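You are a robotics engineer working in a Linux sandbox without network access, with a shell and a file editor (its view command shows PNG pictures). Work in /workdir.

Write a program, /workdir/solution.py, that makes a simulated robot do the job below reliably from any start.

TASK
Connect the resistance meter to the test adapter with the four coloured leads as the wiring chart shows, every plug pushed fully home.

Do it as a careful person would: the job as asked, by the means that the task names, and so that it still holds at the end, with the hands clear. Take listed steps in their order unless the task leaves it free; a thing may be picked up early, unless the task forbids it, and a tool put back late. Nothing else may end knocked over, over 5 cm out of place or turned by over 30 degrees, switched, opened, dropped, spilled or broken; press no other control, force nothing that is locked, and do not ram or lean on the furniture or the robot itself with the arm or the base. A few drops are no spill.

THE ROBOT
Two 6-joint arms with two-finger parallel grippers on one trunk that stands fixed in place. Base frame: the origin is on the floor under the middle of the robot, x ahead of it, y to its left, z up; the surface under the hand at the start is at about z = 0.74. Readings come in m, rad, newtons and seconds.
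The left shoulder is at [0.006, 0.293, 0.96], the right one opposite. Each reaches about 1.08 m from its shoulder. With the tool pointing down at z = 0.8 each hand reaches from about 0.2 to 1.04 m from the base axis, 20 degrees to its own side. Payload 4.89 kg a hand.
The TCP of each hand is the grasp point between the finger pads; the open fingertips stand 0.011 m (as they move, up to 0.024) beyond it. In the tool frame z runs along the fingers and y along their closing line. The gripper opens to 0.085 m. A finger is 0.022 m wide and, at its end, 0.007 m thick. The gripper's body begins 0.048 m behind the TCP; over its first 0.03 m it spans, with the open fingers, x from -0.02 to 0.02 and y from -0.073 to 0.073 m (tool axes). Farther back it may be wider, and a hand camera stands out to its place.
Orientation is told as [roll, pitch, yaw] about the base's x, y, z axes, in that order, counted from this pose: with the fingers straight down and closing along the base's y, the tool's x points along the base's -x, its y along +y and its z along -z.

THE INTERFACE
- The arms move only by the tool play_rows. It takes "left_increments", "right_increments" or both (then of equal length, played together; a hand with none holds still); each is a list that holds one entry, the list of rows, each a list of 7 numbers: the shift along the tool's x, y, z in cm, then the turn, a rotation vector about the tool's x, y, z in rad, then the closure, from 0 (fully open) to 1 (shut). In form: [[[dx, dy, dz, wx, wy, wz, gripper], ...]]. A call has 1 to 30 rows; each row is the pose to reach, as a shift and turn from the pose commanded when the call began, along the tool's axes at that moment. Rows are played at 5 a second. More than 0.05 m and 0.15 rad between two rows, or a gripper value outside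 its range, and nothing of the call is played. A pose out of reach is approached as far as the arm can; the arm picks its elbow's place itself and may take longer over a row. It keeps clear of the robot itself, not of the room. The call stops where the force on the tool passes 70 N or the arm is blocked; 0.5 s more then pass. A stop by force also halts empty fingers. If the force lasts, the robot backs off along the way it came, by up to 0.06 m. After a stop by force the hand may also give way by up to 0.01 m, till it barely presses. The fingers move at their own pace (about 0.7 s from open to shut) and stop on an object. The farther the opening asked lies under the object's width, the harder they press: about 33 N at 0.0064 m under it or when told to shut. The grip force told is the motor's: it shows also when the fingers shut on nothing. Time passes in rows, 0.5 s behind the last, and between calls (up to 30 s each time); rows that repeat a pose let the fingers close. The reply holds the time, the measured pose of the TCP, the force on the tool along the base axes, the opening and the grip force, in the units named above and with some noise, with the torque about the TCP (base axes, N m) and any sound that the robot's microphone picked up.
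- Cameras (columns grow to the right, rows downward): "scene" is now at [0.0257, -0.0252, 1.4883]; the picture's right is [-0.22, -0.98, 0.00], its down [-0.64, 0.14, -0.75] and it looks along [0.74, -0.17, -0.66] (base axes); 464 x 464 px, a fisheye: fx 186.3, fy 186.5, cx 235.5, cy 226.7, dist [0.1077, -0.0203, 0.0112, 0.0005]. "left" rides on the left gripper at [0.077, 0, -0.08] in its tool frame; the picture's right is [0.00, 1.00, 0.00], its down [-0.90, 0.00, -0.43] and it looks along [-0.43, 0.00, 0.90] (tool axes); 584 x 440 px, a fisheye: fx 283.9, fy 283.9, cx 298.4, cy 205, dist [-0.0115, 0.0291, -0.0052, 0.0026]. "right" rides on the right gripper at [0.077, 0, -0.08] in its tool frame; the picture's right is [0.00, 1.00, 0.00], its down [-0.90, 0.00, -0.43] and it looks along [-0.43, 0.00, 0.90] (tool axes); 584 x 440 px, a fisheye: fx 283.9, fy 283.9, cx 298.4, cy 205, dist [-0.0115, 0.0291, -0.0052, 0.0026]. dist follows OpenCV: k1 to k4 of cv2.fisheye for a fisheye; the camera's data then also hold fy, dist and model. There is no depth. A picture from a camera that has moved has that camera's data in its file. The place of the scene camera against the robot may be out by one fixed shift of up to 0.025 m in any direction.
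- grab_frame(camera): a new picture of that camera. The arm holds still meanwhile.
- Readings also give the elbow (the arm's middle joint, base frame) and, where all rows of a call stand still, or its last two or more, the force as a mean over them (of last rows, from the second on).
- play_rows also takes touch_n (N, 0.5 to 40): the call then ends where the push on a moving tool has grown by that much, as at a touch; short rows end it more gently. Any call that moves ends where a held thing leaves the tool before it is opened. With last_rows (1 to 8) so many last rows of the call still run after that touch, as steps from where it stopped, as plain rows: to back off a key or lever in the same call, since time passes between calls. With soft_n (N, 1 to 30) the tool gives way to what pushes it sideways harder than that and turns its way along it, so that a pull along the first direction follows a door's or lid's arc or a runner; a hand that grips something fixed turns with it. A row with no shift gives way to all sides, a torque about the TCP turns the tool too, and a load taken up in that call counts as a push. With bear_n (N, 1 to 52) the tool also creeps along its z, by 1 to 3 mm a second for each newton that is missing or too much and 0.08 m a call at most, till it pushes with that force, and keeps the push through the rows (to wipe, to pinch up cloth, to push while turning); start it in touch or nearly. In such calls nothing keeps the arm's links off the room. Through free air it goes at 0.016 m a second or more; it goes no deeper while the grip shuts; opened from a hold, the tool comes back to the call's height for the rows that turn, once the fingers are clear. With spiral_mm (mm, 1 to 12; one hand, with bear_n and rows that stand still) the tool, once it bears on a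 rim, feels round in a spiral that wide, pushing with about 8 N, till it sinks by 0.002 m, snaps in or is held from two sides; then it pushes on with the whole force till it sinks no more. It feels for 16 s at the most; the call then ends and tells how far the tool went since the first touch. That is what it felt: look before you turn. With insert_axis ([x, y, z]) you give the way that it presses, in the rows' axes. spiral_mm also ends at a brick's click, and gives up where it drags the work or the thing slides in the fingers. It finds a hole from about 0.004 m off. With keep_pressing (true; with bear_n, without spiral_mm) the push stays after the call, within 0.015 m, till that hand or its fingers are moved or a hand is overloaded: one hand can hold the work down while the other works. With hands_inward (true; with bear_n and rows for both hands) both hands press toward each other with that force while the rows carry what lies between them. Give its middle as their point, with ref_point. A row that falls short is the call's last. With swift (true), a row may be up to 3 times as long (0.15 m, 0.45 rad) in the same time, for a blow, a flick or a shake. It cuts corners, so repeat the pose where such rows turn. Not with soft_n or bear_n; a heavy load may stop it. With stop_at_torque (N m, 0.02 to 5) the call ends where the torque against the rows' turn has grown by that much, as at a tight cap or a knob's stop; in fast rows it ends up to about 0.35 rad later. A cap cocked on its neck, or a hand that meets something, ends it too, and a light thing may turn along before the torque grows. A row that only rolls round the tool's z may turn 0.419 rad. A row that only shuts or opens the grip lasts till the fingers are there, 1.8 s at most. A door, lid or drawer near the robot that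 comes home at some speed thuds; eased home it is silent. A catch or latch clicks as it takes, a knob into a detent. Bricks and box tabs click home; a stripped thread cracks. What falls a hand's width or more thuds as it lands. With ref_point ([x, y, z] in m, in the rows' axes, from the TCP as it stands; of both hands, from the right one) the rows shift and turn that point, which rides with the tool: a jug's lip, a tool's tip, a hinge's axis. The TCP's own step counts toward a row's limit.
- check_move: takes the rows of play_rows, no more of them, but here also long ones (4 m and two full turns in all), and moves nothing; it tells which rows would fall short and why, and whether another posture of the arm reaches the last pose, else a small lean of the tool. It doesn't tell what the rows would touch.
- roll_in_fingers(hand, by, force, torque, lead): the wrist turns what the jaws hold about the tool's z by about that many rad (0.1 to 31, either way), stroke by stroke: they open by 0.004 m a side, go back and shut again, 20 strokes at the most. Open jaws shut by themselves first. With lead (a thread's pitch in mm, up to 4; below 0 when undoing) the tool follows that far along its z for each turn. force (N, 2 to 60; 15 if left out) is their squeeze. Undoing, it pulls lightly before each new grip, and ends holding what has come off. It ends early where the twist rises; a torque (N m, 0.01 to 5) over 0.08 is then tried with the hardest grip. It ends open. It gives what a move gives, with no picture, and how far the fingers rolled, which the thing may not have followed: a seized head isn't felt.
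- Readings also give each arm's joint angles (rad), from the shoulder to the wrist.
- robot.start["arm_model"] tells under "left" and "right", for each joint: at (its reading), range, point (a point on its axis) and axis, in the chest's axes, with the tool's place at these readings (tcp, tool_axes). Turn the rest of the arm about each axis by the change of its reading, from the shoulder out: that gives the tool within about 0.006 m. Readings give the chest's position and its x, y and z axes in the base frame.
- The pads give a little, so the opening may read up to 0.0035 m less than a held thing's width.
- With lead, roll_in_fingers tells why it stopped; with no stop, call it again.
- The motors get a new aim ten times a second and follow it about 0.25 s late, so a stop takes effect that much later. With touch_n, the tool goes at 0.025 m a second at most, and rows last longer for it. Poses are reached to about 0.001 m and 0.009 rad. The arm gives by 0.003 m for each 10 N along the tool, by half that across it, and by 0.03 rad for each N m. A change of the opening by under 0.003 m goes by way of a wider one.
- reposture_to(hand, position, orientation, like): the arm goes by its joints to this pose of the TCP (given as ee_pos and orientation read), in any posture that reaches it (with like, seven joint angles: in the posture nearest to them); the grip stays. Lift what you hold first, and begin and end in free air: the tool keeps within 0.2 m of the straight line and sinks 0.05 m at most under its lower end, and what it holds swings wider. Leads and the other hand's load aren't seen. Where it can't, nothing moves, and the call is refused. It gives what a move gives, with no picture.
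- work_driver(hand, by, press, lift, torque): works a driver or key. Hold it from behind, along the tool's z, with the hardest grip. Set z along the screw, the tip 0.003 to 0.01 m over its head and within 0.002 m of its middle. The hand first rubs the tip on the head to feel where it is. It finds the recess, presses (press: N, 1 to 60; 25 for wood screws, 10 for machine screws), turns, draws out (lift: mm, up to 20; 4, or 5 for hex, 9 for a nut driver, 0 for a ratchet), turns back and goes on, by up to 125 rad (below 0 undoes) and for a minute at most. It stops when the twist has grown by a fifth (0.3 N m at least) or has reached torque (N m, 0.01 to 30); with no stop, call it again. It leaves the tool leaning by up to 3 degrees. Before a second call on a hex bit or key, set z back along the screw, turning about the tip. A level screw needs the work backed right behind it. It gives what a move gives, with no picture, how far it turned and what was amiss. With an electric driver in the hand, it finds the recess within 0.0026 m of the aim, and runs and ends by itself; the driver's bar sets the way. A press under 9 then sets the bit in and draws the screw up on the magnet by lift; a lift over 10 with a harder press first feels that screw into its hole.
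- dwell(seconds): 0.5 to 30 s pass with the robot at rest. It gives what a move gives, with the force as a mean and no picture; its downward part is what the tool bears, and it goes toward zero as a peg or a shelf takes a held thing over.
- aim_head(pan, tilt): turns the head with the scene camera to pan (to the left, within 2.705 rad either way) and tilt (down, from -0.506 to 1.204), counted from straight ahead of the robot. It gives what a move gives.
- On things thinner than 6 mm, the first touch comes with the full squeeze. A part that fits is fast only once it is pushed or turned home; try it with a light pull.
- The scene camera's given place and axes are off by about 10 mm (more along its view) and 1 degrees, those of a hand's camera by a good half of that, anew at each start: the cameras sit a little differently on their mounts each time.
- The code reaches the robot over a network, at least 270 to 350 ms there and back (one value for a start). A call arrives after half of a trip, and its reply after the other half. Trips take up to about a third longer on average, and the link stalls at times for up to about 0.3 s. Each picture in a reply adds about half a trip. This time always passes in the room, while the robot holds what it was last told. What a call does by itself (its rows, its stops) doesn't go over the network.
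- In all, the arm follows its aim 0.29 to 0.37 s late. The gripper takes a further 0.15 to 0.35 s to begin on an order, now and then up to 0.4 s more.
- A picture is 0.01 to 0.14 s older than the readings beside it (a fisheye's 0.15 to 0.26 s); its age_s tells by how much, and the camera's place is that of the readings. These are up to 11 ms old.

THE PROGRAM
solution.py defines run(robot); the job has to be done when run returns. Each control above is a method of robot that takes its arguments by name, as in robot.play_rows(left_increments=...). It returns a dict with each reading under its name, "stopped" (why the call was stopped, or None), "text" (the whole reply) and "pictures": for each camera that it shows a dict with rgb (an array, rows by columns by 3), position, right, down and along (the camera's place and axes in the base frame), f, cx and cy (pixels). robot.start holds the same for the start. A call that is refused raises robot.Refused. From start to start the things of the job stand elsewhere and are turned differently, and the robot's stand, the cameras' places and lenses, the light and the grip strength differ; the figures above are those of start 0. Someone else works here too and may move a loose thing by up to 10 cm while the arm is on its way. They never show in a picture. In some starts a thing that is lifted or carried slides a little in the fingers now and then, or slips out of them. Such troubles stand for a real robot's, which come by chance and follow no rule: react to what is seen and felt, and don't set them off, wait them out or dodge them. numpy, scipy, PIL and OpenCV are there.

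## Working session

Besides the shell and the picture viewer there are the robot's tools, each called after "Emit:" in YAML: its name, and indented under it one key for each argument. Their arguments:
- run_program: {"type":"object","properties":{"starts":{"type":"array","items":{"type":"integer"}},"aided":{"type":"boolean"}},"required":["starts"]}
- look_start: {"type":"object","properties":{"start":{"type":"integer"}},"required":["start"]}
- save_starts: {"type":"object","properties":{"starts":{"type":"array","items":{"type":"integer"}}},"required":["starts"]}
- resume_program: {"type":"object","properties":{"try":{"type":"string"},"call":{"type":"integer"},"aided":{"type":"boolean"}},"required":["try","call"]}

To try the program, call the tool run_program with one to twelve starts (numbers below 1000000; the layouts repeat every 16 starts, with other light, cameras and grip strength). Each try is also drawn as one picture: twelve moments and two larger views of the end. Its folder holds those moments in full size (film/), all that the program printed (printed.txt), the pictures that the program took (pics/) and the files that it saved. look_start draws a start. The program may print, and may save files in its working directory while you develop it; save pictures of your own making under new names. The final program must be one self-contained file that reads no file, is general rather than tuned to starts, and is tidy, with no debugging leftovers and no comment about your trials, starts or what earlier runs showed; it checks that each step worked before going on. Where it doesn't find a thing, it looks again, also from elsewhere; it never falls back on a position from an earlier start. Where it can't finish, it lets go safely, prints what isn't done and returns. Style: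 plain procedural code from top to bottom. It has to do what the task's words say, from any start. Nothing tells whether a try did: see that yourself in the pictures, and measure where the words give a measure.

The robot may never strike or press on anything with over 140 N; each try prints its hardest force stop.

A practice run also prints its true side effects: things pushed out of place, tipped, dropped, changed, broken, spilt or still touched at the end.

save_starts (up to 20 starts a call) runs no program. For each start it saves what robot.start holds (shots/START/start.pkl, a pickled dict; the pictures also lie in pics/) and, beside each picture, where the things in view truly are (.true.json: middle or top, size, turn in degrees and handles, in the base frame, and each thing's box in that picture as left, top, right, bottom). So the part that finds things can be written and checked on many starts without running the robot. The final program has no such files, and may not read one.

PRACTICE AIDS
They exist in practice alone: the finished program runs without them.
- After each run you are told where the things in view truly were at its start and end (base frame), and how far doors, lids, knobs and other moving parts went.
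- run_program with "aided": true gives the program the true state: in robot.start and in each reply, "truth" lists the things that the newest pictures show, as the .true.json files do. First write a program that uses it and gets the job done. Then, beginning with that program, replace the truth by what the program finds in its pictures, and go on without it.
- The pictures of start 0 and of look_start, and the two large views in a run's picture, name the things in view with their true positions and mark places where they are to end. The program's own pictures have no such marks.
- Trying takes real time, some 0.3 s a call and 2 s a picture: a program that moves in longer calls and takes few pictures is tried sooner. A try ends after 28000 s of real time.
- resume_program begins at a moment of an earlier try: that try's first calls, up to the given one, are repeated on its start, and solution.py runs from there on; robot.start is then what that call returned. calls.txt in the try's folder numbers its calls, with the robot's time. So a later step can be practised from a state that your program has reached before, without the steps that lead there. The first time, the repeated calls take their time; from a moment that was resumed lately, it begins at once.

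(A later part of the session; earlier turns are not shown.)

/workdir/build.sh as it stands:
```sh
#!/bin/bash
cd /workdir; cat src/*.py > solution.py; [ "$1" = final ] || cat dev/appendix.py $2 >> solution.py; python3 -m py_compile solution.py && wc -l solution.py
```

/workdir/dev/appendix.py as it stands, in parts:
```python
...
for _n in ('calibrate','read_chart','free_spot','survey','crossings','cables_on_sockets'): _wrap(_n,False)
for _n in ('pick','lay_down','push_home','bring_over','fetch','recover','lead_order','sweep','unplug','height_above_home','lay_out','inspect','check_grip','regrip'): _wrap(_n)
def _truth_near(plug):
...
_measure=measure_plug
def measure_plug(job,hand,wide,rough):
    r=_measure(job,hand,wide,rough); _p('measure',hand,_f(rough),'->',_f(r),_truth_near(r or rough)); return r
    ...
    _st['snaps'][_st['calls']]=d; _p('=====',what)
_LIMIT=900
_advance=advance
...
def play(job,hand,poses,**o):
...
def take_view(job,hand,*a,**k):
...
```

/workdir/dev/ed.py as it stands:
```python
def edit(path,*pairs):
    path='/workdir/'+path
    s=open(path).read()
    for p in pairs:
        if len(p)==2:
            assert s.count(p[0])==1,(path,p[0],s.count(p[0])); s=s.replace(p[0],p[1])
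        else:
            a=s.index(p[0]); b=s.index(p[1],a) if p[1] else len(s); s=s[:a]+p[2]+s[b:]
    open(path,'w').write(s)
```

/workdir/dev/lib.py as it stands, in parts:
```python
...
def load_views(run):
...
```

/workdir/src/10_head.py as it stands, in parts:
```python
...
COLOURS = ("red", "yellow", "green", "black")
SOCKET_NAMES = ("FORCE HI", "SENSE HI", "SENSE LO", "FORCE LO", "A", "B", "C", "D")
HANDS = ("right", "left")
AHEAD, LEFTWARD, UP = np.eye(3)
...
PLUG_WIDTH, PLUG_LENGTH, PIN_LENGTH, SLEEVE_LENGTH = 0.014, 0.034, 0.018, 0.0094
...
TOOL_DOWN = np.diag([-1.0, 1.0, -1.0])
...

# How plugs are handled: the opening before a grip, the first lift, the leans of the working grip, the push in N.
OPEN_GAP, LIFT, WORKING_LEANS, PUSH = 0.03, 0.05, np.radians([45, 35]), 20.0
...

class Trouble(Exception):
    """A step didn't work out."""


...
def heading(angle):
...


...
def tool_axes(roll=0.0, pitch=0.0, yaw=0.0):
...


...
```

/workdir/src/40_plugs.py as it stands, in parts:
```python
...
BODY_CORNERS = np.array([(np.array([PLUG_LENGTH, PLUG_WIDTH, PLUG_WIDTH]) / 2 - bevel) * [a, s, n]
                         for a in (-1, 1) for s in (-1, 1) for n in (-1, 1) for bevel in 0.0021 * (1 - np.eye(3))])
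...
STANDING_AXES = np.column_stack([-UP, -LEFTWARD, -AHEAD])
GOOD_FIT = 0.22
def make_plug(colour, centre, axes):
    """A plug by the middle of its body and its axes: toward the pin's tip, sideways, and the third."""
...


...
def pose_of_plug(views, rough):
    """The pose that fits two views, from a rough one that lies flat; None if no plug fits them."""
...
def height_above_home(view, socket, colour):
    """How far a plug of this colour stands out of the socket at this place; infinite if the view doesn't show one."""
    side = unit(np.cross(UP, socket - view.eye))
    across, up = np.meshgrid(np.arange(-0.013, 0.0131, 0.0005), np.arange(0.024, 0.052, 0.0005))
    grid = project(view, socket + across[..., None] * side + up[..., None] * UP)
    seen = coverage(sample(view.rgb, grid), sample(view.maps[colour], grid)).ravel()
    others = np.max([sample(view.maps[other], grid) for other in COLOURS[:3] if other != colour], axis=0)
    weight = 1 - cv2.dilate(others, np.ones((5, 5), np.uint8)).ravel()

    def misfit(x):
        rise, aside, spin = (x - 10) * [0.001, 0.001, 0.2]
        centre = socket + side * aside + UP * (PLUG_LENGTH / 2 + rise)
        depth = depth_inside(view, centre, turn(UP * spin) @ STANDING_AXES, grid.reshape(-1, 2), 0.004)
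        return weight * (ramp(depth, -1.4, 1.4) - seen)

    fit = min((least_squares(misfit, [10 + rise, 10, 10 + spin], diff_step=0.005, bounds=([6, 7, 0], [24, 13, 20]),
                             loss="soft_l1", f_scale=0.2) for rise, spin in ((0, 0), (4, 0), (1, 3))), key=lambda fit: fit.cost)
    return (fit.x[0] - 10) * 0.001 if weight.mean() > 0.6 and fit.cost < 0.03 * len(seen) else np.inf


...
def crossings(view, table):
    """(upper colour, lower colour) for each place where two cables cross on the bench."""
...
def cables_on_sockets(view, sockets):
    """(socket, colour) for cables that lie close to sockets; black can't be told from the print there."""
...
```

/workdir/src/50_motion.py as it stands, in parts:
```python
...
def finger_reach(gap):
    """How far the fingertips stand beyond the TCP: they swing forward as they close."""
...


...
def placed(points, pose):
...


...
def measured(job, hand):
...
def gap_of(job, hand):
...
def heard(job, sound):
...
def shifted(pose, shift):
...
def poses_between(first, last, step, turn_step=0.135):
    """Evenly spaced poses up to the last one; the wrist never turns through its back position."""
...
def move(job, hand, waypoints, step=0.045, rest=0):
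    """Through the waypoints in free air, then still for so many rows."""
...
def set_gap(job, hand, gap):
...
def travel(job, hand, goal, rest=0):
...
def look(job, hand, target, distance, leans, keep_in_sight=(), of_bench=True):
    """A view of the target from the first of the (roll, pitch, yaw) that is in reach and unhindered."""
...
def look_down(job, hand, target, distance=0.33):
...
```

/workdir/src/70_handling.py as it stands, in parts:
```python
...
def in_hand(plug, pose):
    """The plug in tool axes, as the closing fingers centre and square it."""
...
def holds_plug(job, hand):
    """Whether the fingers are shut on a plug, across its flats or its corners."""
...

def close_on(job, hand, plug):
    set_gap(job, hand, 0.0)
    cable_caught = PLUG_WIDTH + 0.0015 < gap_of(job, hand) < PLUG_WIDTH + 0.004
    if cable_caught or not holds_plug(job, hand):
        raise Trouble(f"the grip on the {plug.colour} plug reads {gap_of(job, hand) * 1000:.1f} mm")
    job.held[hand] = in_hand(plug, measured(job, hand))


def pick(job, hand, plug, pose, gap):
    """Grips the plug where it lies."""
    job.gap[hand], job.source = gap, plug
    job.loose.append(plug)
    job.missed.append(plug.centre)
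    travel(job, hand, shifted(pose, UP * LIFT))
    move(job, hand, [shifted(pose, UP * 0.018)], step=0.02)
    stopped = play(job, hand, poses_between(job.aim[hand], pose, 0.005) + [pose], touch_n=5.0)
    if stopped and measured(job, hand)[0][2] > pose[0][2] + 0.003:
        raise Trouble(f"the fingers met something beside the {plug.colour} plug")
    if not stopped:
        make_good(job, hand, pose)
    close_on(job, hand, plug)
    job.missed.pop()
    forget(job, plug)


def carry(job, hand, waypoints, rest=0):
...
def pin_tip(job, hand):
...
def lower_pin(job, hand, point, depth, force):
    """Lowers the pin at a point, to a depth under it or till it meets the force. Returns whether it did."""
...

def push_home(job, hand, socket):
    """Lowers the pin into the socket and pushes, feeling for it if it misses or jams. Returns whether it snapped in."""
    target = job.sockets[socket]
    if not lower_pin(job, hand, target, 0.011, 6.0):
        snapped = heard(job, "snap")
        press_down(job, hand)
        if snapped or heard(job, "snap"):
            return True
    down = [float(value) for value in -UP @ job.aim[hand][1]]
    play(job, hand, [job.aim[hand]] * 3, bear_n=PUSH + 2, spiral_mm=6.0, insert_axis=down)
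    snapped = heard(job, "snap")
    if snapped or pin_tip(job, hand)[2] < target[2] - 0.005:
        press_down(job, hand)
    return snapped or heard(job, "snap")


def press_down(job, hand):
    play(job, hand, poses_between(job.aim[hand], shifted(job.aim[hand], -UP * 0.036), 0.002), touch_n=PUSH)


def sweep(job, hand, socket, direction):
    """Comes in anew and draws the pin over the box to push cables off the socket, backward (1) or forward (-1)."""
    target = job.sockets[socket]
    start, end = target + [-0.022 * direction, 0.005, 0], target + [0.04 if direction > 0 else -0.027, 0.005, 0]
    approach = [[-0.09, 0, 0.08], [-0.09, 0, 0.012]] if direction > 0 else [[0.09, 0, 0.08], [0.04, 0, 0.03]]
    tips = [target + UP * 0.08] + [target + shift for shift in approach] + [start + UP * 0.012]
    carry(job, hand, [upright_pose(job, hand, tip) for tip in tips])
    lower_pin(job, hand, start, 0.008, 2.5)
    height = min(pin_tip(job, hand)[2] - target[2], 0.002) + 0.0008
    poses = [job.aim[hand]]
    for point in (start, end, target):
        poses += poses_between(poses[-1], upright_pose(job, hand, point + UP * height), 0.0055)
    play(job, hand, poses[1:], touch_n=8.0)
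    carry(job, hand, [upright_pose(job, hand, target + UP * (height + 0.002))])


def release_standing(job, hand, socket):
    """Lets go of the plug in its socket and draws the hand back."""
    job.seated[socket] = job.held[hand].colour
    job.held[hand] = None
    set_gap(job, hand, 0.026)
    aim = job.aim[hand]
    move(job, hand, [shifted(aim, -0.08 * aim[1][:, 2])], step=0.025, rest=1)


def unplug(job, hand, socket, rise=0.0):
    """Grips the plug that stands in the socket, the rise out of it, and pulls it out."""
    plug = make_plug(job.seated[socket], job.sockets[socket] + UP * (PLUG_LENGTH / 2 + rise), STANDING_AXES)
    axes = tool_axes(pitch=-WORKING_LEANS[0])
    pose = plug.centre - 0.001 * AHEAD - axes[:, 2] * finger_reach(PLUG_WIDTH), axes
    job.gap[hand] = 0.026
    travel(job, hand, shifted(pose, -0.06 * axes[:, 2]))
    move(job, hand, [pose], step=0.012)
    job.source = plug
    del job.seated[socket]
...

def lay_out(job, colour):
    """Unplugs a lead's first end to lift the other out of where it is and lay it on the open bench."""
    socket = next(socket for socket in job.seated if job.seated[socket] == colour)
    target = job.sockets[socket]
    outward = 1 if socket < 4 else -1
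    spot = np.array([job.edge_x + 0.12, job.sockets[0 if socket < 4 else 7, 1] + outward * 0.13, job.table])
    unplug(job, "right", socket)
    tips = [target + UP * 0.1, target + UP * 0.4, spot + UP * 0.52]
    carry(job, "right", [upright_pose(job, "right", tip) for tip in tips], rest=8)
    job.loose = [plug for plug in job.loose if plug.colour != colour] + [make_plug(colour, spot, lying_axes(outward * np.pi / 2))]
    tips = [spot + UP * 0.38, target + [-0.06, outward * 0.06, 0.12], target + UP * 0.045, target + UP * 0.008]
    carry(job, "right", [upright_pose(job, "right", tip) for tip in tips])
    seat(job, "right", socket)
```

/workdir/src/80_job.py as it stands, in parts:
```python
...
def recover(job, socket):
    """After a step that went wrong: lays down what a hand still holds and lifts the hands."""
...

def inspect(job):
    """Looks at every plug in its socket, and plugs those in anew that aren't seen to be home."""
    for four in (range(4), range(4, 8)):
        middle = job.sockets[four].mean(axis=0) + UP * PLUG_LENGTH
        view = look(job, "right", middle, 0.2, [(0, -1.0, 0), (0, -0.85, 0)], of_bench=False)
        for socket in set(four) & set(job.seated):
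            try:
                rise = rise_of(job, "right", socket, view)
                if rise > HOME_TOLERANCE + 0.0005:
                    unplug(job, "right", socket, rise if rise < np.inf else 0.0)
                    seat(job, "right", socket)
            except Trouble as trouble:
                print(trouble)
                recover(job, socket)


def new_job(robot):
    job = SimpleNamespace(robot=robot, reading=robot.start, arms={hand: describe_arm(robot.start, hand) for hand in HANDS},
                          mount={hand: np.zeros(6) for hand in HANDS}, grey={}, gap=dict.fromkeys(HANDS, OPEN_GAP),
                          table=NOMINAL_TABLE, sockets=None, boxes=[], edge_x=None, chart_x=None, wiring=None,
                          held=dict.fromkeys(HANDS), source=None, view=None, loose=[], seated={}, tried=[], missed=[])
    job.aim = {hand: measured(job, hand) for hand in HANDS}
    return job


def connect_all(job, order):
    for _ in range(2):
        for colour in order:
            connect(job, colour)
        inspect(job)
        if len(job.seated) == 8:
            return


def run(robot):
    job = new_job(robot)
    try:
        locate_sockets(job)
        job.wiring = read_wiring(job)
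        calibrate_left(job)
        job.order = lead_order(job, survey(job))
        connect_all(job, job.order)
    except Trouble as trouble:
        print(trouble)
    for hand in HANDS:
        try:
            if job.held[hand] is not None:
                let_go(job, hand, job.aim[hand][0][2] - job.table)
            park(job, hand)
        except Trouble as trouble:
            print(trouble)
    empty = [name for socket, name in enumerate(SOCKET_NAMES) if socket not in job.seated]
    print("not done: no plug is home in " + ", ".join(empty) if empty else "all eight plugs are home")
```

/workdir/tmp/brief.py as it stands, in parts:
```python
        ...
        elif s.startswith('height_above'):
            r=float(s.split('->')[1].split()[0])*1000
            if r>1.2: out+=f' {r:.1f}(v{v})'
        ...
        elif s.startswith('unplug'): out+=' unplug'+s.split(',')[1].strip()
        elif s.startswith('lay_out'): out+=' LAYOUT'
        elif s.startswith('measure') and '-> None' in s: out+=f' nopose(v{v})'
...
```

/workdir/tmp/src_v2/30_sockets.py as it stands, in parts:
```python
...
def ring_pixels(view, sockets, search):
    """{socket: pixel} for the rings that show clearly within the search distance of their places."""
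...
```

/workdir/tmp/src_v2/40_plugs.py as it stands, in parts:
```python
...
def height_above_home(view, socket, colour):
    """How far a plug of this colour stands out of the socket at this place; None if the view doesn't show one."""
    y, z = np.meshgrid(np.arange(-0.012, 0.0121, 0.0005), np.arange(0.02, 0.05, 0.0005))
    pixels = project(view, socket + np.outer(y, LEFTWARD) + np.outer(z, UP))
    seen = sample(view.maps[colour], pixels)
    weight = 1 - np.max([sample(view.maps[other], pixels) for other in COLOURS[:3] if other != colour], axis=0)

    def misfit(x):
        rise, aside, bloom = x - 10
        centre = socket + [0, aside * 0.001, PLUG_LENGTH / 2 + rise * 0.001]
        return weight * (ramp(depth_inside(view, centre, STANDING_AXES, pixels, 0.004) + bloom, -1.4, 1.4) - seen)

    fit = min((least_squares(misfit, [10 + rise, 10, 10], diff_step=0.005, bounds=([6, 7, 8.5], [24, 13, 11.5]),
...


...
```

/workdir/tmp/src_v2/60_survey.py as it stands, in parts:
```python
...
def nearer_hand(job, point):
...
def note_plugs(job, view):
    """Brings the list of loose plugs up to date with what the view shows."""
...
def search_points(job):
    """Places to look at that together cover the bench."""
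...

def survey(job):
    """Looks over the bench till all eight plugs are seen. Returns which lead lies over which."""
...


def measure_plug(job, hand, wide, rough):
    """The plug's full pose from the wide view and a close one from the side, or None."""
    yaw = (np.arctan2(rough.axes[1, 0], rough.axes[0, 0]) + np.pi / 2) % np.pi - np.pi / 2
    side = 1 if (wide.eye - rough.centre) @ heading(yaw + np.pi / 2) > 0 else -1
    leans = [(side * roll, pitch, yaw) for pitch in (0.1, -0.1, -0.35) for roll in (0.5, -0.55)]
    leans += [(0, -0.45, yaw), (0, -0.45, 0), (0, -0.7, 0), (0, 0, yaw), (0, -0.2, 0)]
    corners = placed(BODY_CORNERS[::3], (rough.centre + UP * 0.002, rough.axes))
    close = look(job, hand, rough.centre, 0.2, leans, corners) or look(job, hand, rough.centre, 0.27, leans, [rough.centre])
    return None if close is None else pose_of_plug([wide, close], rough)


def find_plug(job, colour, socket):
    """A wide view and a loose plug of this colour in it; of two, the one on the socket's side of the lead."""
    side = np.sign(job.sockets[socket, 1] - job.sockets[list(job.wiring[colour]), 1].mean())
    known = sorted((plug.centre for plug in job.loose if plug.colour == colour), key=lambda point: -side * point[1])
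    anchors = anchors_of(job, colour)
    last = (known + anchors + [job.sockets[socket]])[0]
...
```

```bash
cd /workdir; cp -r src tmp/src_v3; python3 - <<'E'
exec(open('dev/ed.py').read())
edit('src/60_survey.py',
('def survey(job):','def measure_plug','''def side_of(job, colour):
    """1 if the lead's loose plugs lie left of the boxes' middle, -1 if right of it, 0 if none is known."""
    return np.sign(sum(plug.centre[1] - job.sockets[:, 1].mean() for plug in job.loose if plug.colour == colour))


def lead_of(job, socket):
    return next(colour for colour in COLOURS if socket in job.wiring[colour])


def survey(job):
    """Looks over the bench till all eight plugs are seen. Returns which lead is in the way of which neighbour."""
    over = dict.fromkeys(product(COLOURS, COLOURS), 0)
    for point in search_points(job):
        hand = nearer_hand(job, point)
        view = look_down(job, hand, point, 0.36) if len(job.loose) < 8 else None
        if view is not None:
            note_plugs(job, view)
            for socket, colour in cables_on_sockets(view, job.sockets):
                over[colour, lead_of(job, socket)] = 3
    for hand, side in zip(HANDS, (-1, 1)):
        loops = [plug.centre - 0.17 * plug.axes[:, 0] for plug in job.loose if side_of(job, plug.colour) == side]
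        view = look_down(job, hand, np.mean(loops, axis=0), 0.3) if len(loops) > 2 else None
        for upper, lower in [] if view is None else crossings(view, job.table):
            over[upper, lower] += 1
    return {pair: votes * (side_of(job, pair[0]) == side_of(job, pair[1])) for pair, votes in over.items()}


'''),
('def measure_plug','def find_plug','''def measure_plug(job, hand, wide, rough):
    """The plug's full pose from the wide view and a close one from a side; None if it isn't a plug."""
    yaw = (np.arctan2(rough.axes[1, 0], rough.axes[0, 0]) + np.pi / 2) % np.pi - np.pi / 2
    side = 1 if (wide.eye - rough.centre) @ heading(yaw + np.pi / 2) > 0 else -1
    corners = placed(BODY_CORNERS[::3], (rough.centre + UP * 0.002, rough.axes))
    for rolls in ((0.5, -0.55), (-0.3, 0.2)):
        leans = [(side * roll, pitch, yaw) for pitch in (0.1, -0.1, -0.35) for roll in rolls]
        leans += [(0, -0.45, yaw), (0, -0.45, 0), (0, -0.7, 0), (0, 0, yaw), (0, -0.2, 0)]
        close = look(job, hand, rough.centre, 0.2, leans, corners) or look(job, hand, rough.centre, 0.27, leans, [rough.centre])
        plug = None if close is None else pose_of_plug([wide, close], rough)
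        if plug is not None or rough.misfit > GOOD_FIT:
            return plug
    return rough if rough.misfit < GOOD_FIT / 2 else None


'''))
edit('src/70_handling.py',
('def close_on','def pick','''def close_on(job, hand, plug):
    set_gap(job, hand, 0.0)
    if not holds_plug(job, hand):
        raise Trouble(f"the grip on the {plug.colour} plug reads {gap_of(job, hand) * 1000:.1f} mm")
    job.held[hand] = in_hand(plug, measured(job, hand))


'''),
('''    close_on(job, hand, plug)
    job.missed.pop()
''','''    close_on(job, hand, plug)
    if PLUG_WIDTH + 0.0015 < gap_of(job, hand) < PLUG_WIDTH + 0.004:
        job.held[hand] = None
        raise Trouble(f"a cable is caught beside the {plug.colour} plug")
    job.missed.pop()
'''),
('def push_home','def sweep','''def press_down(job, hand):
    """Pushes the held plug down as far as it goes. Returns whether it snapped in."""
    play(job, hand, poses_between(job.aim[hand], shifted(job.aim[hand], -UP * 0.036), 0.002), touch_n=PUSH)
    return heard(job, "snap")


def standing_grip(job, socket, colour, rise):
    """The plug that stands the rise out of the socket, and the pose for gripping it."""
    plug = make_plug(colour, job.sockets[socket] + UP * (PLUG_LENGTH / 2 + rise), STANDING_AXES)
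    axes = tool_axes(pitch=-WORKING_LEANS[0])
    return plug, (plug.centre - 0.001 * AHEAD - axes[:, 2] * finger_reach(PLUG_WIDTH), axes)


def push_home(job, hand, socket):
    """Lowers the pin into the socket and pushes. Returns whether it snapped in.

    If the pin misses, the hand feels for the hole; if it jams at a slant, a new grip lets it stand straight.
    """
    target = job.sockets[socket]
    if not lower_pin(job, hand, target, 0.011, 6.0) and heard(job, "snap") | press_down(job, hand):
        return True
    down = [float(value) for value in -UP @ job.aim[hand][1]]
    in_hole = play(job, hand, [job.aim[hand]] * 3, bear_n=PUSH + 2, spiral_mm=6.0, insert_axis=down)
    if not in_hole and not heard(job, "snap"):
        return False
    if heard(job, "snap") | press_down(job, hand):
        return True
    depth = min(target[2] - pin_tip(job, hand)[2], PIN_LENGTH)
    if depth < PIN_LENGTH / 2:
        return False
    plug, pose = standing_grip(job, socket, job.held[hand].colour, PIN_LENGTH - depth)
    set_gap(job, hand, STANDING_GAP)
    move(job, hand, [pose], rest=1)
    close_on(job, hand, plug)
    return press_down(job, hand)


'''),
('def release_standing','def lay_out','''def wipe(job, socket):
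    """Pushes a loose cable off the socket and over the box's front edge with the closed fingertips."""
    start = job.sockets[socket] + [0.036, 0, finger_reach(0.0)], TOOL_DOWN
    job.gap["right"] = 0.0
    travel(job, "right", shifted(start, UP * LIFT))
    move(job, "right", [shifted(start, UP * 0.012)], step=0.02)
    play(job, "right", poses_between(job.aim["right"], shifted(start, -UP * 0.006), 0.002), touch_n=3.0)
    start = shifted(start, UP * (min(measured(job, "right")[0][2] - start[0][2], 0.002) + 0.001))
    play(job, "right", [start] + poses_between(start, shifted(start, -0.085 * AHEAD), 0.005), touch_n=10.0)
    job.gap["right"] = OPEN_GAP
    move(job, "right", [shifted(job.aim["right"], UP * LIFT)], step=0.025)


def release_standing(job, hand, socket):
    """Lets go of the plug in its socket and draws the hand back."""
    job.seated[socket] = job.held[hand].colour
    job.held[hand] = None
    set_gap(job, hand, STANDING_GAP)
    aim = job.aim[hand]
    move(job, hand, [shifted(aim, -0.08 * aim[1][:, 2])], step=0.025, rest=1)


def unplug(job, hand, socket, rise=0.0):
    """Grips the plug that stands in the socket, the rise out of it, and pulls it out."""
    plug, pose = standing_grip(job, socket, job.seated[socket], rise)
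    job.gap[hand], job.source = STANDING_GAP, plug
    travel(job, hand, shifted(pose, -0.06 * pose[1][:, 2]))
    move(job, hand, [pose], step=0.012)
    close_on(job, hand, plug)
    del job.seated[socket]
    carry(job, hand, [shifted(job.aim[hand], UP * 0.028)])


def rises_of(job, hand, socket, view):
    """How far the plug seems to stand out of its socket, from the view and from both sides; empty once it shows home."""
    place, rises = job.sockets[socket], []
    for yaw in (None, 0.35, -0.35):
        if yaw is not None:
            view = look(job, hand, place + UP * PLUG_LENGTH, 0.19, [(0, -1.0, yaw), (0, -0.85, yaw)], of_bench=False)
        rise = None if view is None else height_above_home(view, place, job.seated[socket])
        if rise is not None and rise < HOME_TOLERANCE:
            return []
        if rise is not None:
            rises.append(rise)
    return rises


def seat(job, hand, socket):
    """Gets the plug that is held above the socket fully home, clearing cables from under it if need be."""
    colour = job.held[hand].colour
    for direction in (0, 1, -1):
        if direction:
            sweep(job, hand, socket, direction)
        if push_home(job, hand, socket):
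            release_standing(job, hand, socket)
            rises = rises_of(job, hand, socket, take_view(job, hand, False))
            if not rises:
                return
            unplug(job, hand, socket, min(rises))
        else:
            carry(job, hand, [shifted(job.aim[hand], UP * 0.025)])
    raise Trouble(f"the {colour} plug doesn't go home in {SOCKET_NAMES[socket]}")


'''))
edit('src/40_plugs.py',
('''out of the socket at this place; infinite if the view doesn't show one.''','''out of the socket at this place; None if the view doesn't show one.'''),
('fit.cost < 0.03 * len(seen) else np.inf','fit.cost < 0.03 * len(seen) else None'))
edit('src/10_head.py',
('# How plugs are handled','\n\nclass Trouble','''# How plugs are handled: the openings for a lying and a standing one, the first lift, the working grip's leans.
OPEN_GAP, STANDING_GAP, LIFT, WORKING_LEANS = 0.03, 0.026, 0.05, np.radians([45, 35])
PUSH, HOME_TOLERANCE = 20.0, 0.0015
'''))
edit('src/80_job.py',
('def inspect','def new_job','''def uncover_sockets(job, order):
    """Clears the sockets of loose leads that would still lie there when the sockets' turn comes."""
    for _ in range(4):
        view = look_down(job, "right", job.sockets.mean(axis=0) + 0.03 * AHEAD)
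        covered = [socket for socket, colour in ([] if view is None else cables_on_sockets(view, job.sockets))
                   if order.index(colour) > order.index(lead_of(job, socket))]
        if not covered:
            return
        wipe(job, covered[0])


def inspect(job):
    """Looks at every plug in its socket, and plugs those in anew that have come out or stand too high."""
    for four in (range(4), range(4, 8)):
        middle = job.sockets[four].mean(axis=0)
        view = look_down(job, "right", middle, 0.25)
        for socket in [] if view is None else ring_pixels(view, job.sockets, 0.002):
            job.seated.pop(socket, None)
        view = look(job, "right", middle + UP * PLUG_LENGTH, 0.2, [(0, -1.0, 0), (0, -0.85, 0)], of_bench=False)
        for socket in set(four) & set(job.seated):
            try:
                rises = rises_of(job, "right", socket, view)
                if len(rises) > 1 and min(rises) > 2 * HOME_TOLERANCE:
                    unplug(job, "right", socket, min(rises))
                    seat(job, "right", socket)
            except Trouble as trouble:
                print(trouble)
                recover(job, socket)


'''),
('''def connect_all(job, order):
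''','''def connect_all(job, order):
    uncover_sockets(job, order)
'''))
edit('dev/appendix.py',("'check_grip','regrip'","'wipe','standing_grip','ring_pixels0'"))
edit('tmp/brief.py',("            r=float(s.split('->')[1].split()[0])*1000","            r=float(s.split('->')[1].split()[0].replace('None','inf'))*1000"),
("        elif s.startswith('lay_out')","        elif s.startswith('wipe'): out+=' WIPE'\n        elif s.startswith('standing_grip'): out+=' sg'\n        elif s.startswith('lay_out')"))
E
sed -i 's/    uncover_sockets(job, order)\n//' src/80_job.py; ./build.sh
cat > tmp/c11.py <<'E'
exec(open('/workdir/dev/lib.py').read())
for run in ('009_start0','009_start2','009_start9','009_start10'):
    V=load_views('runs/'+run); v=V[max(V)]
    print(run,ring_pixels(v,v.d['sockets'],0.002).keys(), ring_pixels(V[1],v.d['sockets'],0.016).keys())
E
python3 tmp/c11.py
```

```text
1578 solution.py
009_start0 dict_keys([]) dict_keys([0, 1, 2, 3, 4, 5, 6, 7])
009_start2 dict_keys([]) dict_keys([0, 1, 2, 3, 4, 5, 6, 7])
009_start9 dict_keys([]) dict_keys([0, 1, 2, 3, 4, 5, 6])
009_start10 dict_keys([]) dict_keys([0, 1, 2, 3, 5, 6, 7])
```

```bash
cd /workdir; python3 - <<'E'
exec(open('dev/ed.py').read())
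edit('src/80_job.py',
('''def connect_all(job, order):
    uncover_sockets(job, order)
''','''def connect_all(job, order):
'''),
('''        wipe(job, covered[0])
''','''        try:
            wipe(job, covered[0])
        except Trouble as trouble:
            print(trouble)
            recover(job, covered[0])
'''),
('''        connect_all(job, job.order)
''','''        uncover_sockets(job, job.order)
        connect_all(job, job.order)
'''))
edit('dev/appendix.py',("_LIMIT=900","_LIMIT=1100"))
E
./build.sh; python3 -m pyflakes solution.py 2>/dev/null | head
```

```text
1582 solution.py
```

Emit:
run_program:
  starts: [26,28,31,21,23,24]

```text
start 26: the program ran to its end; ended at 618 s after 273 calls; force stops 0; side effects: none; picture: runs/010_start26/film.png
truly, at the start (base frame, m): red lead middle [0.772, -0.364, 0.762]; red plug middle [0.706, -0.465, 0.747], turned -53.0 degrees; red plug middle [0.741, -0.512, 0.747], turned -53.0 degrees; yellow lead middle [0.834, 0.128, 0.742]; yellow plug middle [0.697, 0.181, 0.747], turned -108.0 degrees; yellow plug middle [0.679, 0.125, 0.747], turned -108.0 degrees; green lead middle [0.839, -0.661, 0.743]; green plug middle [0.702, -0.596, 0.747], turned -104.0 degrees; green plug middle [0.687, -0.653, 0.747], turned -104.0 degrees; black lead middle [0.941, -0.032, 0.743]; black plug middle [0.821, 0.06, 0.747], turned -116.0 degrees; black plug middle [0.795, 0.008, 0.747], turned -116.0 degrees
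truly, at the end (base frame, m): red lead middle [0.813, -0.233, 0.845]; red plug middle [0.805, -0.099, 0.809], turned -90.0 degrees; red plug middle [0.805, -0.417, 0.799], turned -90.0 degrees; yellow lead middle [0.882, -0.223, 0.818]; yellow plug middle [0.805, -0.143, 0.809], turned -91.0 degrees; yellow plug middle [0.805, -0.329, 0.799], turned -90.0 degrees; green lead middle [0.859, -0.322, 0.838]; green plug middle [0.805, -0.187, 0.809], turned 180.0 degrees; green plug middle [0.805, -0.461, 0.799], turned -90.0 degrees; black lead middle [0.882, -0.313, 0.81]; black plug middle [0.805, -0.231, 0.809], turned -89.0 degrees; black plug middle [0.805, -0.373, 0.799], turned -1.0 degrees
black plug is in FORCE LO
the fingers met something beside the black plug
the fingers met something beside the black plug
black plug is in B
yellow plug is in SENSE HI
yellow plug is in A
green plug is in D
green plug is in SENSE LO
red plug is in C
red plug is in FORCE HI
all eight plugs are home

start 28: the program ran to its end; ended at 615 s after 253 calls; force stops 0; side effects: none; picture: runs/010_start28/film.png
truly, at the start (base frame, m): red lead middle [0.841, -0.532, 0.743]; red plug middle [0.722, -0.453, 0.747], turned -65.0 degrees; red plug middle [0.747, -0.506, 0.747], turned -66.0 degrees; yellow lead middle [0.89, 0.112, 0.743]; yellow plug middle [0.757, 0.184, 0.747], turned -108.0 degrees; yellow plug middle [0.739, 0.13, 0.747], turned -105.0 degrees; green lead middle [0.916, -0.702, 0.743]; green plug middle [0.764, -0.699, 0.747], turned -80.0 degrees; green plug middle [0.774, -0.756, 0.747], turned -80.0 degrees; black lead middle [0.871, 0.056, 0.743]; black plug middle [0.732, -0.006, 0.747], turned -54.0 degrees; black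 plug middle [0.766, -0.053, 0.747], turned -58.0 degrees
truly, at the end (base frame, m): red lead middle [0.79, -0.286, 0.832]; red plug middle [0.805, -0.099, 0.81], turned -92.0 degrees; red plug middle [0.805, -0.417, 0.799], turned -90.0 degrees; yellow lead middle [0.829, -0.191, 0.828]; yellow plug middle [0.805, -0.143, 0.809], turned -90.0 degrees; yellow plug middle [0.805, -0.329, 0.799], turned 0.0 degrees; green lead middle [0.773, -0.37, 0.811]; green plug middle [0.805, -0.187, 0.809], turned -98.0 degrees; green plug middle [0.805, -0.461, 0.799], turned -95.0 degrees; black lead middle [0.756, -0.296, 0.796]; black plug middle [0.805, -0.231, 0.809], turned -86.0 degrees; black plug middle [0.805, -0.373, 0.799], turned 89.0 degrees
black plug is in FORCE LO
black plug is in B
yellow plug is in SENSE HI
yellow plug is in A
green plug is in D
green plug is in SENSE LO
red plug is in C
the right hand stopped on its way: it fell short
red plug is in FORCE HI
all eight plugs are home

start 31: the program ran to its end; ended at 604 s after 249 calls; force stops 0; side effects: none; picture: runs/010_start31/film.png
truly, at the start (base frame, m): red lead middle [0.798, -0.605, 0.744]; red plug middle [0.657, -0.556, 0.747], turned -99.0 degrees; red plug middle [0.648, -0.613, 0.747], turned -99.0 degrees; yellow lead middle [0.81, 0.025, 0.743]; yellow plug middle [0.668, 0.08, 0.747], turned -100.0 degrees; yellow plug middle [0.658, 0.023, 0.747], turned -100.0 degrees; green lead middle [0.932, -0.549, 0.743]; green plug middle [0.783, -0.577, 0.747], turned -68.0 degrees; green plug middle [0.805, -0.631, 0.747], turned -68.0 degrees; black lead middle [0.974, 0.106, 0.743]; black plug middle [0.837, 0.041, 0.747], turned -53.0 degrees;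 black plug middle [0.872, -0.006, 0.747], turned -53.0 degrees
truly, at the end (base frame, m): red lead middle [0.808, -0.283, 0.82]; red plug middle [0.805, -0.099, 0.809], turned -179.0 degrees; red plug middle [0.805, -0.417, 0.799], turned -89.0 degrees; yellow lead middle [0.785, -0.21, 0.803]; yellow plug middle [0.805, -0.143, 0.809], turned -90.0 degrees; yellow plug middle [0.805, -0.329, 0.799], turned 0.0 degrees; green lead middle [0.849, -0.321, 0.832]; green plug middle [0.805, -0.187, 0.809], turned 180.0 degrees; green plug middle [0.805, -0.461, 0.799], turned -90.0 degrees; black lead middle [0.779, -0.301, 0.802]; black plug middle [0.805, -0.231, 0.809], turned -89.0 degrees; black plug middle [0.805, -0.373, 0.799], turned -91.0 degrees
black plug is in FORCE LO
black plug is in B
yellow plug is in SENSE HI
yellow plug is in A
red plug is in C
red plug is in FORCE HI
green plug is in D
green plug is in SENSE LO
all eight plugs are home

start 21: the program ran to its end; ended at 592 s after 241 calls; force stops 0; side effects: none; picture: runs/010_start21/film.png
truly, at the start (base frame, m): red lead middle [0.814, -0.499, 0.742]; red plug middle [0.667, -0.449, 0.747], turned -89.0 degrees; red plug middle [0.669, -0.507, 0.747], turned -89.0 degrees; yellow lead middle [0.954, 0.127, 0.743]; yellow plug middle [0.822, 0.201, 0.747], turned -108.0 degrees; yellow plug middle [0.804, 0.146, 0.747], turned -108.0 degrees; green lead middle [0.869, -0.662, 0.743]; green plug middle [0.719, -0.638, 0.747], turned -88.0 degrees; green plug middle [0.721, -0.695, 0.747], turned -88.0 degrees; black lead middle [0.917, 0.024, 0.743]; black plug middle [0.768, 0.052, 0.747], turned -87.0 degrees; black plug middle [0.771, -0.006, 0.747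], turned -87.0 degrees
truly, at the end (base frame, m): red lead middle [0.84, -0.211, 0.848]; red plug middle [0.805, -0.049, 0.809], turned -179.0 degrees; red plug middle [0.805, -0.367, 0.799], turned -90.0 degrees; yellow lead middle [0.788, -0.173, 0.806]; yellow plug middle [0.805, -0.093, 0.809], turned -90.0 degrees; yellow plug middle [0.805, -0.279, 0.798], turned -90.0 degrees; green lead middle [0.86, -0.266, 0.829]; green plug middle [0.805, -0.137, 0.809], turned -91.0 degrees; green plug middle [0.805, -0.411, 0.799], turned -90.0 degrees; black lead middle [0.882, -0.262, 0.808]; black plug middle [0.805, -0.181, 0.809], turned -91.0 degrees; black plug middle [0.805, -0.323, 0.799], turned -1.0 degrees
black plug is in FORCE LO
black plug is in B
yellow plug is in SENSE HI
yellow plug is in A
green plug is in D
green plug is in SENSE LO
red plug is in C
red plug is in FORCE HI
all eight plugs are home

start 23: the program ran to its end; ended at 867 s after 363 calls; force stops 0; side effects: none; picture: runs/010_start23/film.png
truly, at the start (base frame, m): red lead middle [0.802, -0.519, 0.742]; red plug middle [0.683, -0.423, 0.747], turned -86.0 degrees; red plug middle [0.687, -0.481, 0.747], turned -86.0 degrees; yellow lead middle [0.968, 0.225, 0.743]; yellow plug middle [0.82, 0.191, 0.747], turned -66.0 degrees; yellow plug middle [0.844, 0.138, 0.747], turned -66.0 degrees; green lead middle [0.925, -0.733, 0.743]; green plug middle [0.787, -0.671, 0.747], turned -103.0 degrees; green plug middle [0.774, -0.727, 0.747], turned -103.0 degrees; black lead middle [0.818, -0.032, 0.742]; black plug middle [0.699, -0.008, 0.747], turned -124.0 degrees; black plug middle [0.666, -0.056, 0.747], turned -124.0 degrees
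truly, at the end (base frame, m): red lead middle [0.798, -0.303, 0.841]; red plug middle [0.805, -0.099, 0.809], turned -90.0 degrees; red plug middle [0.805, -0.417, 0.799], turned -90.0 degrees; yellow lead middle [0.775, -0.223, 0.804]; yellow plug middle [0.805, -0.143, 0.809], turned -90.0 degrees; yellow plug middle [0.805, -0.329, 0.799], turned -90.0 degrees; green lead middle [0.789, -0.323, 0.806]; green plug middle [0.805, -0.187, 0.809], turned -90.0 degrees; green plug middle [0.805, -0.461, 0.799], turned -91.0 degrees; black lead middle [0.822, -0.275, 0.805]; black plug middle [0.805, -0.231, 0.809], turned -90.0 degrees; black plug middle [0.805, -0.373, 0.799], turned -89.0 degrees
the fingers met something beside the black plug
the fingers met something beside the black plug
the fingers met something beside the black plug
the fingers met something beside the black plug
black plug is in FORCE LO
the fingers met something beside the black plug
the fingers met something beside the black plug
black plug is in B
yellow plug is in SENSE HI
yellow plug is in A
green plug is in D
green plug is in SENSE LO
red plug is in C
red plug is in FORCE HI
all eight plugs are home

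start 24: the program ran to its end; ended at 509 s after 219 calls; force stops 0; side effects: none; picture: runs/010_start24/film.png
truly, at the start (base frame, m): red lead middle [0.882, -0.605, 0.743]; red plug middle [0.749, -0.533, 0.747], turned -107.0 degrees; red plug middle [0.732, -0.589, 0.747], turned -107.0 degrees; yellow lead middle [0.842, 0.083, 0.743]; yellow plug middle [0.738, 0.193, 0.747], turned -126.0 degrees; yellow plug middle [0.704, 0.146, 0.747], turned -126.0 degrees; green lead middle [0.828, -0.744, 0.743]; green plug middle [0.687, -0.688, 0.747], turned -101.0 degrees; green plug middle [0.677, -0.745, 0.747], turned -101.0 degrees; black lead middle [0.823, -0.027, 0.744]; black plug middle [0.707, -0.075, 0.747], turned -83.0 degrees; black plug middle [0.714, -0.133, 0.747], turned -83.0 degrees
truly, at the end (base frame, m): red lead middle [0.84, -0.255, 0.843]; red plug middle [0.805, -0.099, 0.809], turned -180.0 degrees; red plug middle [0.805, -0.417, 0.799], turned -90.0 degrees; yellow lead middle [0.789, -0.211, 0.8]; yellow plug middle [0.805, -0.143, 0.809], turned -90.0 degrees; yellow plug middle [0.805, -0.329, 0.799], turned 1.0 degrees; green lead middle [0.854, -0.317, 0.822]; green plug middle [0.805, -0.187, 0.809], turned -91.0 degrees; green plug middle [0.805, -0.461, 0.799], turned -90.0 degrees; black lead middle [0.862, -0.288, 0.801]; black plug middle [0.805, -0.231, 0.809], turned -90.0 degrees; black plug middle [0.805, -0.373, 0.799], turned -37.0 degrees
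black plug is in FORCE LO
black plug is in B
yellow plug is in SENSE HI
yellow plug is in A
green plug is in D
green plug is in SENSE LO
red plug is in C
red plug is in FORCE HI
all eight plugs are home
```

```bash
cd /workdir; python3 tmp/brief.py runs/010*; grep -h "height_above" runs/010_start28/log.txt | cut -c1-120; grep -n -B6 -A3 "fell short" runs/010_start28/log.txt | cut -c1-300 | head -30
```

```text
## runs/010_start21
lead_order ({}) -> (black, yellow, green, red)
83s c37 advance black 3 | L fetch c50 L ok
145s c64 advance black 5 | R fetch c78 R sp sg ok
244s c99 advance yellow 1 | L fetch c113 L sp ok
311s c130 advance yellow 4 | R fetch c144 R ok 4.0(v36)
402s c164 advance green 7 | R sp ok
441s c179 advance green 2 | R sp ok
484s c195 advance red 6 | R ok
517s c209 advance red 0 | R sp ok
558s c225 inspect | 2.0(v51) 1.9(v54)
## runs/010_start23
lead_order ({}) -> (black, yellow, green, red)
83s c37 advance black 3 | ! something beside the black plug! c45 ! something beside the black plug! c53 R fetch c65 ! something beside the black plug! c75 ! something beside the black plug!
200s c85 advance black 3 | L fetch c98 R sp ok inf(v31)
284s c118 advance black 5 | ! something beside the black plug! c126 ! something beside the black plug! c134 R fetch c146 R fetch c158 R ok inf(v43)
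402s c175 advance yellow 1 | L fetch c189 L ok
466s c204 advance yellow 4 | R fetch c218 R sp NOSNAP sweep1 ok 1.4(v54)
593s c243 advance green 7 | R fetch c255 R ok
650s c269 advance green 2 | R fetch c281 R sp ok 2.3(v64)
728s c301 advance red 6 | R sp ok
766s c317 advance red 0 | R fetch c329 R sp ok
829s c345 inspect | 1.5(v77) 2.3(v78) 5.8(v79) 1.9(v79) 1.4(v80)
## runs/010_start24
lead_order ({('yellow', 'black'): np.int64(1), ('black', 'yellow'): np.int64(1)}) -> (black, yellow, green, red)
80s c37 advance black 3 | R sp ok 2.3(v19)
118s c54 advance black 5 | R fetch c66 R sp ok
184s c82 advance yellow 1 | L ok
224s c99 advance yellow 4 | R sp sg NOSNAP sweep1 ok
304s c128 advance green 7 | R sp ok
342s c144 advance green 2 | R ok
379s c159 advance red 6 | R sp ok
414s c174 advance red 0 | R fetch c186 R ok
473s c201 inspect | 1.9(v47) 2.8(v48) 1.3(v49) 2.0(v51) 1.3(v52)
## runs/010_start26
lead_order ({}) -> (black, yellow, green, red)
 WIPE
94s c44 advance black 3 | L fetch c57 L sp ok
165s c74 advance black 5 | R fetch c88 ! something beside the black plug! c96 ! something beside the black plug! c104 R fetch c116 R sp ok
292s c132 advance yellow 1 | L sp ok
340s c150 advance yellow 4 | R sp ok
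392s c168 advance green 7 | R ok
424s c182 advance green 2 | R ok
463s c198 advance red 6 | R fetch c211 R fetch c224 R sp ok
550s c240 advance red 0 | R ok
584s c255 inspect | inf(v57) inf(v58) 2.6(v61)
## runs/010_start28
lead_order ({('yellow', 'black'): np.int64(1), ('black', 'yellow'): np.int64(1)}) -> (black, yellow, green, red)
80s c37 advance black 3 | L ok
119s c52 advance black 5 | NOFETCH NOFETCH sg POP unplug3) -> None ok LAYOUT c78 R sp ok inf(v29)
242s c97 advance yellow 1 | R ok
288s c114 advance yellow 4 | R ok
338s c131 advance green 7 | R fetch c143 R ok
394s c157 advance green 2 | R fetch c169 R ok
464s c186 advance red 6 | R fetch c198 R ok
521s c212 advance red 0 | R !topped on its way: it fell short! NOFETCH c223 R sp ok
585s c239 inspect | 2.8(v60) 1.4(v61)
## runs/010_start31
lead_order ({('red', 'green'): np.int64(2), ('yellow', 'black'): np.int64(1), ('black', 'yellow'): np.int64(1)}) -> (black, yellow, red, green)
80s c35 advance black 3 | L fetch c48 L sp ok
150s c64 advance black 5 | R fetch c78 R sp ok 2.7(v25) 2.8(v26) 4.8(v27) sg POP unplug5 sweep1 ok 2.0(v28)
282s c116 advance yellow 1 | R sp ok
327s c133 advance yellow 4 | R sp ok
374s c149 advance red 6 | R sp ok
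410s c164 advance red 0 | R sp ok
454s c180 advance green 7 | R fetch c192 R ok
510s c206 advance green 2 | R fetch c218 R ok
571s c233 inspect | 2.4(v53) 2.7(v56)
[ 118.7 v19 c52] height_above_home ([ 804.9 -231.1  795.8], black) -> -0.0000 
[ 194.1 v26 c78] height_above_home ([ 804.9 -231.1  795.8], black) -> 0.0000 
[ 238.8 v29 c95] height_above_home ([ 804.9 -372.9  785.7], black) -> None 
[ 241.6 v30 c97] height_above_home ([ 804.9 -372.9  785.7], black) -> 0.0004 
[ 287.6 v33 c114] height_above_home ([ 804.9 -143.4  795.8], yellow) -> 0.0003 
[ 337.7 v36 c131] height_above_home ([ 804.9 -329.   785.7], yellow) -> -0.0000 
[ 393.9 v41 c157] height_above_home ([ 804.9 -460.6  785.7], green) -> 0.0002 
[ 464.5 v46 c186] height_above_home ([ 804.9 -187.2  795.8], green) -> 0.0004 
[ 521.1 v51 c212] height_above_home ([ 804.9 -416.7  785.7], red) -> 0.0004 
[ 585.3 v56 c239] height_above_home ([804.9 -99.5 795.8], red) -> 0.0010 
[ 592.6 v58 c243] height_above_home ([804.9 -99.5 795.8], red) -> 0.0008 
[ 592.6 v58 c243] height_above_home ([ 804.9 -143.4  795.8], yellow) -> 0.0003 
[ 592.6 v58 c243] height_above_home ([ 804.9 -187.2  795.8], green) -> 0.0008 
[ 592.6 v58 c243] height_above_home ([ 804.9 -231.1  795.8], black) -> 0.0000 
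[ 600.6 v60 c247] height_above_home ([ 804.9 -329.   785.7], yellow) -> 0.0004 
[ 600.6 v60 c247] height_above_home ([ 804.9 -372.9  785.7], black) -> 0.0028 
[ 603.2 v61 c249] height_above_home ([ 804.9 -372.9  785.7], black) -> 0.0004 
[ 603.2 v61 c249] height_above_home ([ 804.9 -416.7  785.7], red) -> 0.0014 
[ 603.2 v61 c249] height_above_home ([ 804.9 -460.6  785.7], green) -> 0.0009 
302-[ 535.0 v53 c217]    play r 5 {} ([ 725.3 -448.3  816.6], rpy[ 0.   0.  21.4]) err [ 0.6  0.1 -0.5] [-10.    5.   -3.4] F [0.0, 0.8, 0.7] gap 0.0297  
303-[ 536.3 v53 c218]    play r 2 {} ([ 725.3 -448.3  784.6], rpy[ 0.   0.  21.4]) err [ 1.4  0.1 -0.3] [-8.   5.  -3.4] F [0.1, 0.6, 0.6] gap 0.0302  
304-[ 538.3 v53 c219]    play r 5 {'touch_n': 5.0} ([ 725.3 -448.3  766.6], rpy[ 0.   0.  21.4]) err [0.7 0.2 0.5] [-5.   3.  -3.4] F [1.4, -0.2, 4.0] gap 0.0302  
305-[ 540.0 v53 c220]    play r 2 {} ([ 725.3 -448.3  766.6], rpy[ 0.   0.  21.4]) err [ 0.8 -0.5  1.1] [-3.   7.  -3.4] F [1.1, -1.7, 5.3] gap 0.0143  
306-[ 540.0 v53 c220] pick (right, <red [ 725.3 -448.3  747.2] a[-93. -36.   0.] m0.02>, ([ 725.3 -448.3  766.6], rpy[ 0.   0.  21.4]), 0.0300) -> None 
307-[ 542.4 v53 c221]    play r 7 {} ([ 684.9 -548.3  780.6], rpy[ 0.   0.  40.7]) err [11.3 13.3 10.1] [ -2.7 -49.  -27.1] F [27.4, 41.1, 19.7] gap 0.0067  
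308:[ 542.4 v53 c221] lay_down TROUBLE the right hand stopped on its way: it fell short
309:[ 542.4 v53 c221] fetch TROUBLE the right hand stopped on its way: it fell short
310-[ 544.4 v53 c222]    play r 2 {} ([ 696.2 -535.   790.7], rpy[ 0.1 -2.8 42.2]) err [-10.5 -13.9 -11.9] [-9.4 53.8 25.4] F [0.1, 0.9, 0.1] gap 0.0302  
311-[ 545.9 v53 c223]    play r 3 {} ([ 685.7 -548.9  828.8], rpy[ 0.7  0.3 40.8]) err [0.7 1.  0.3] [0. 0. 0.] F [0.0, -0.1, -0.1] gap 0.0302  
312-[ 545.9 v53 c223] recover (0) -> None 
```

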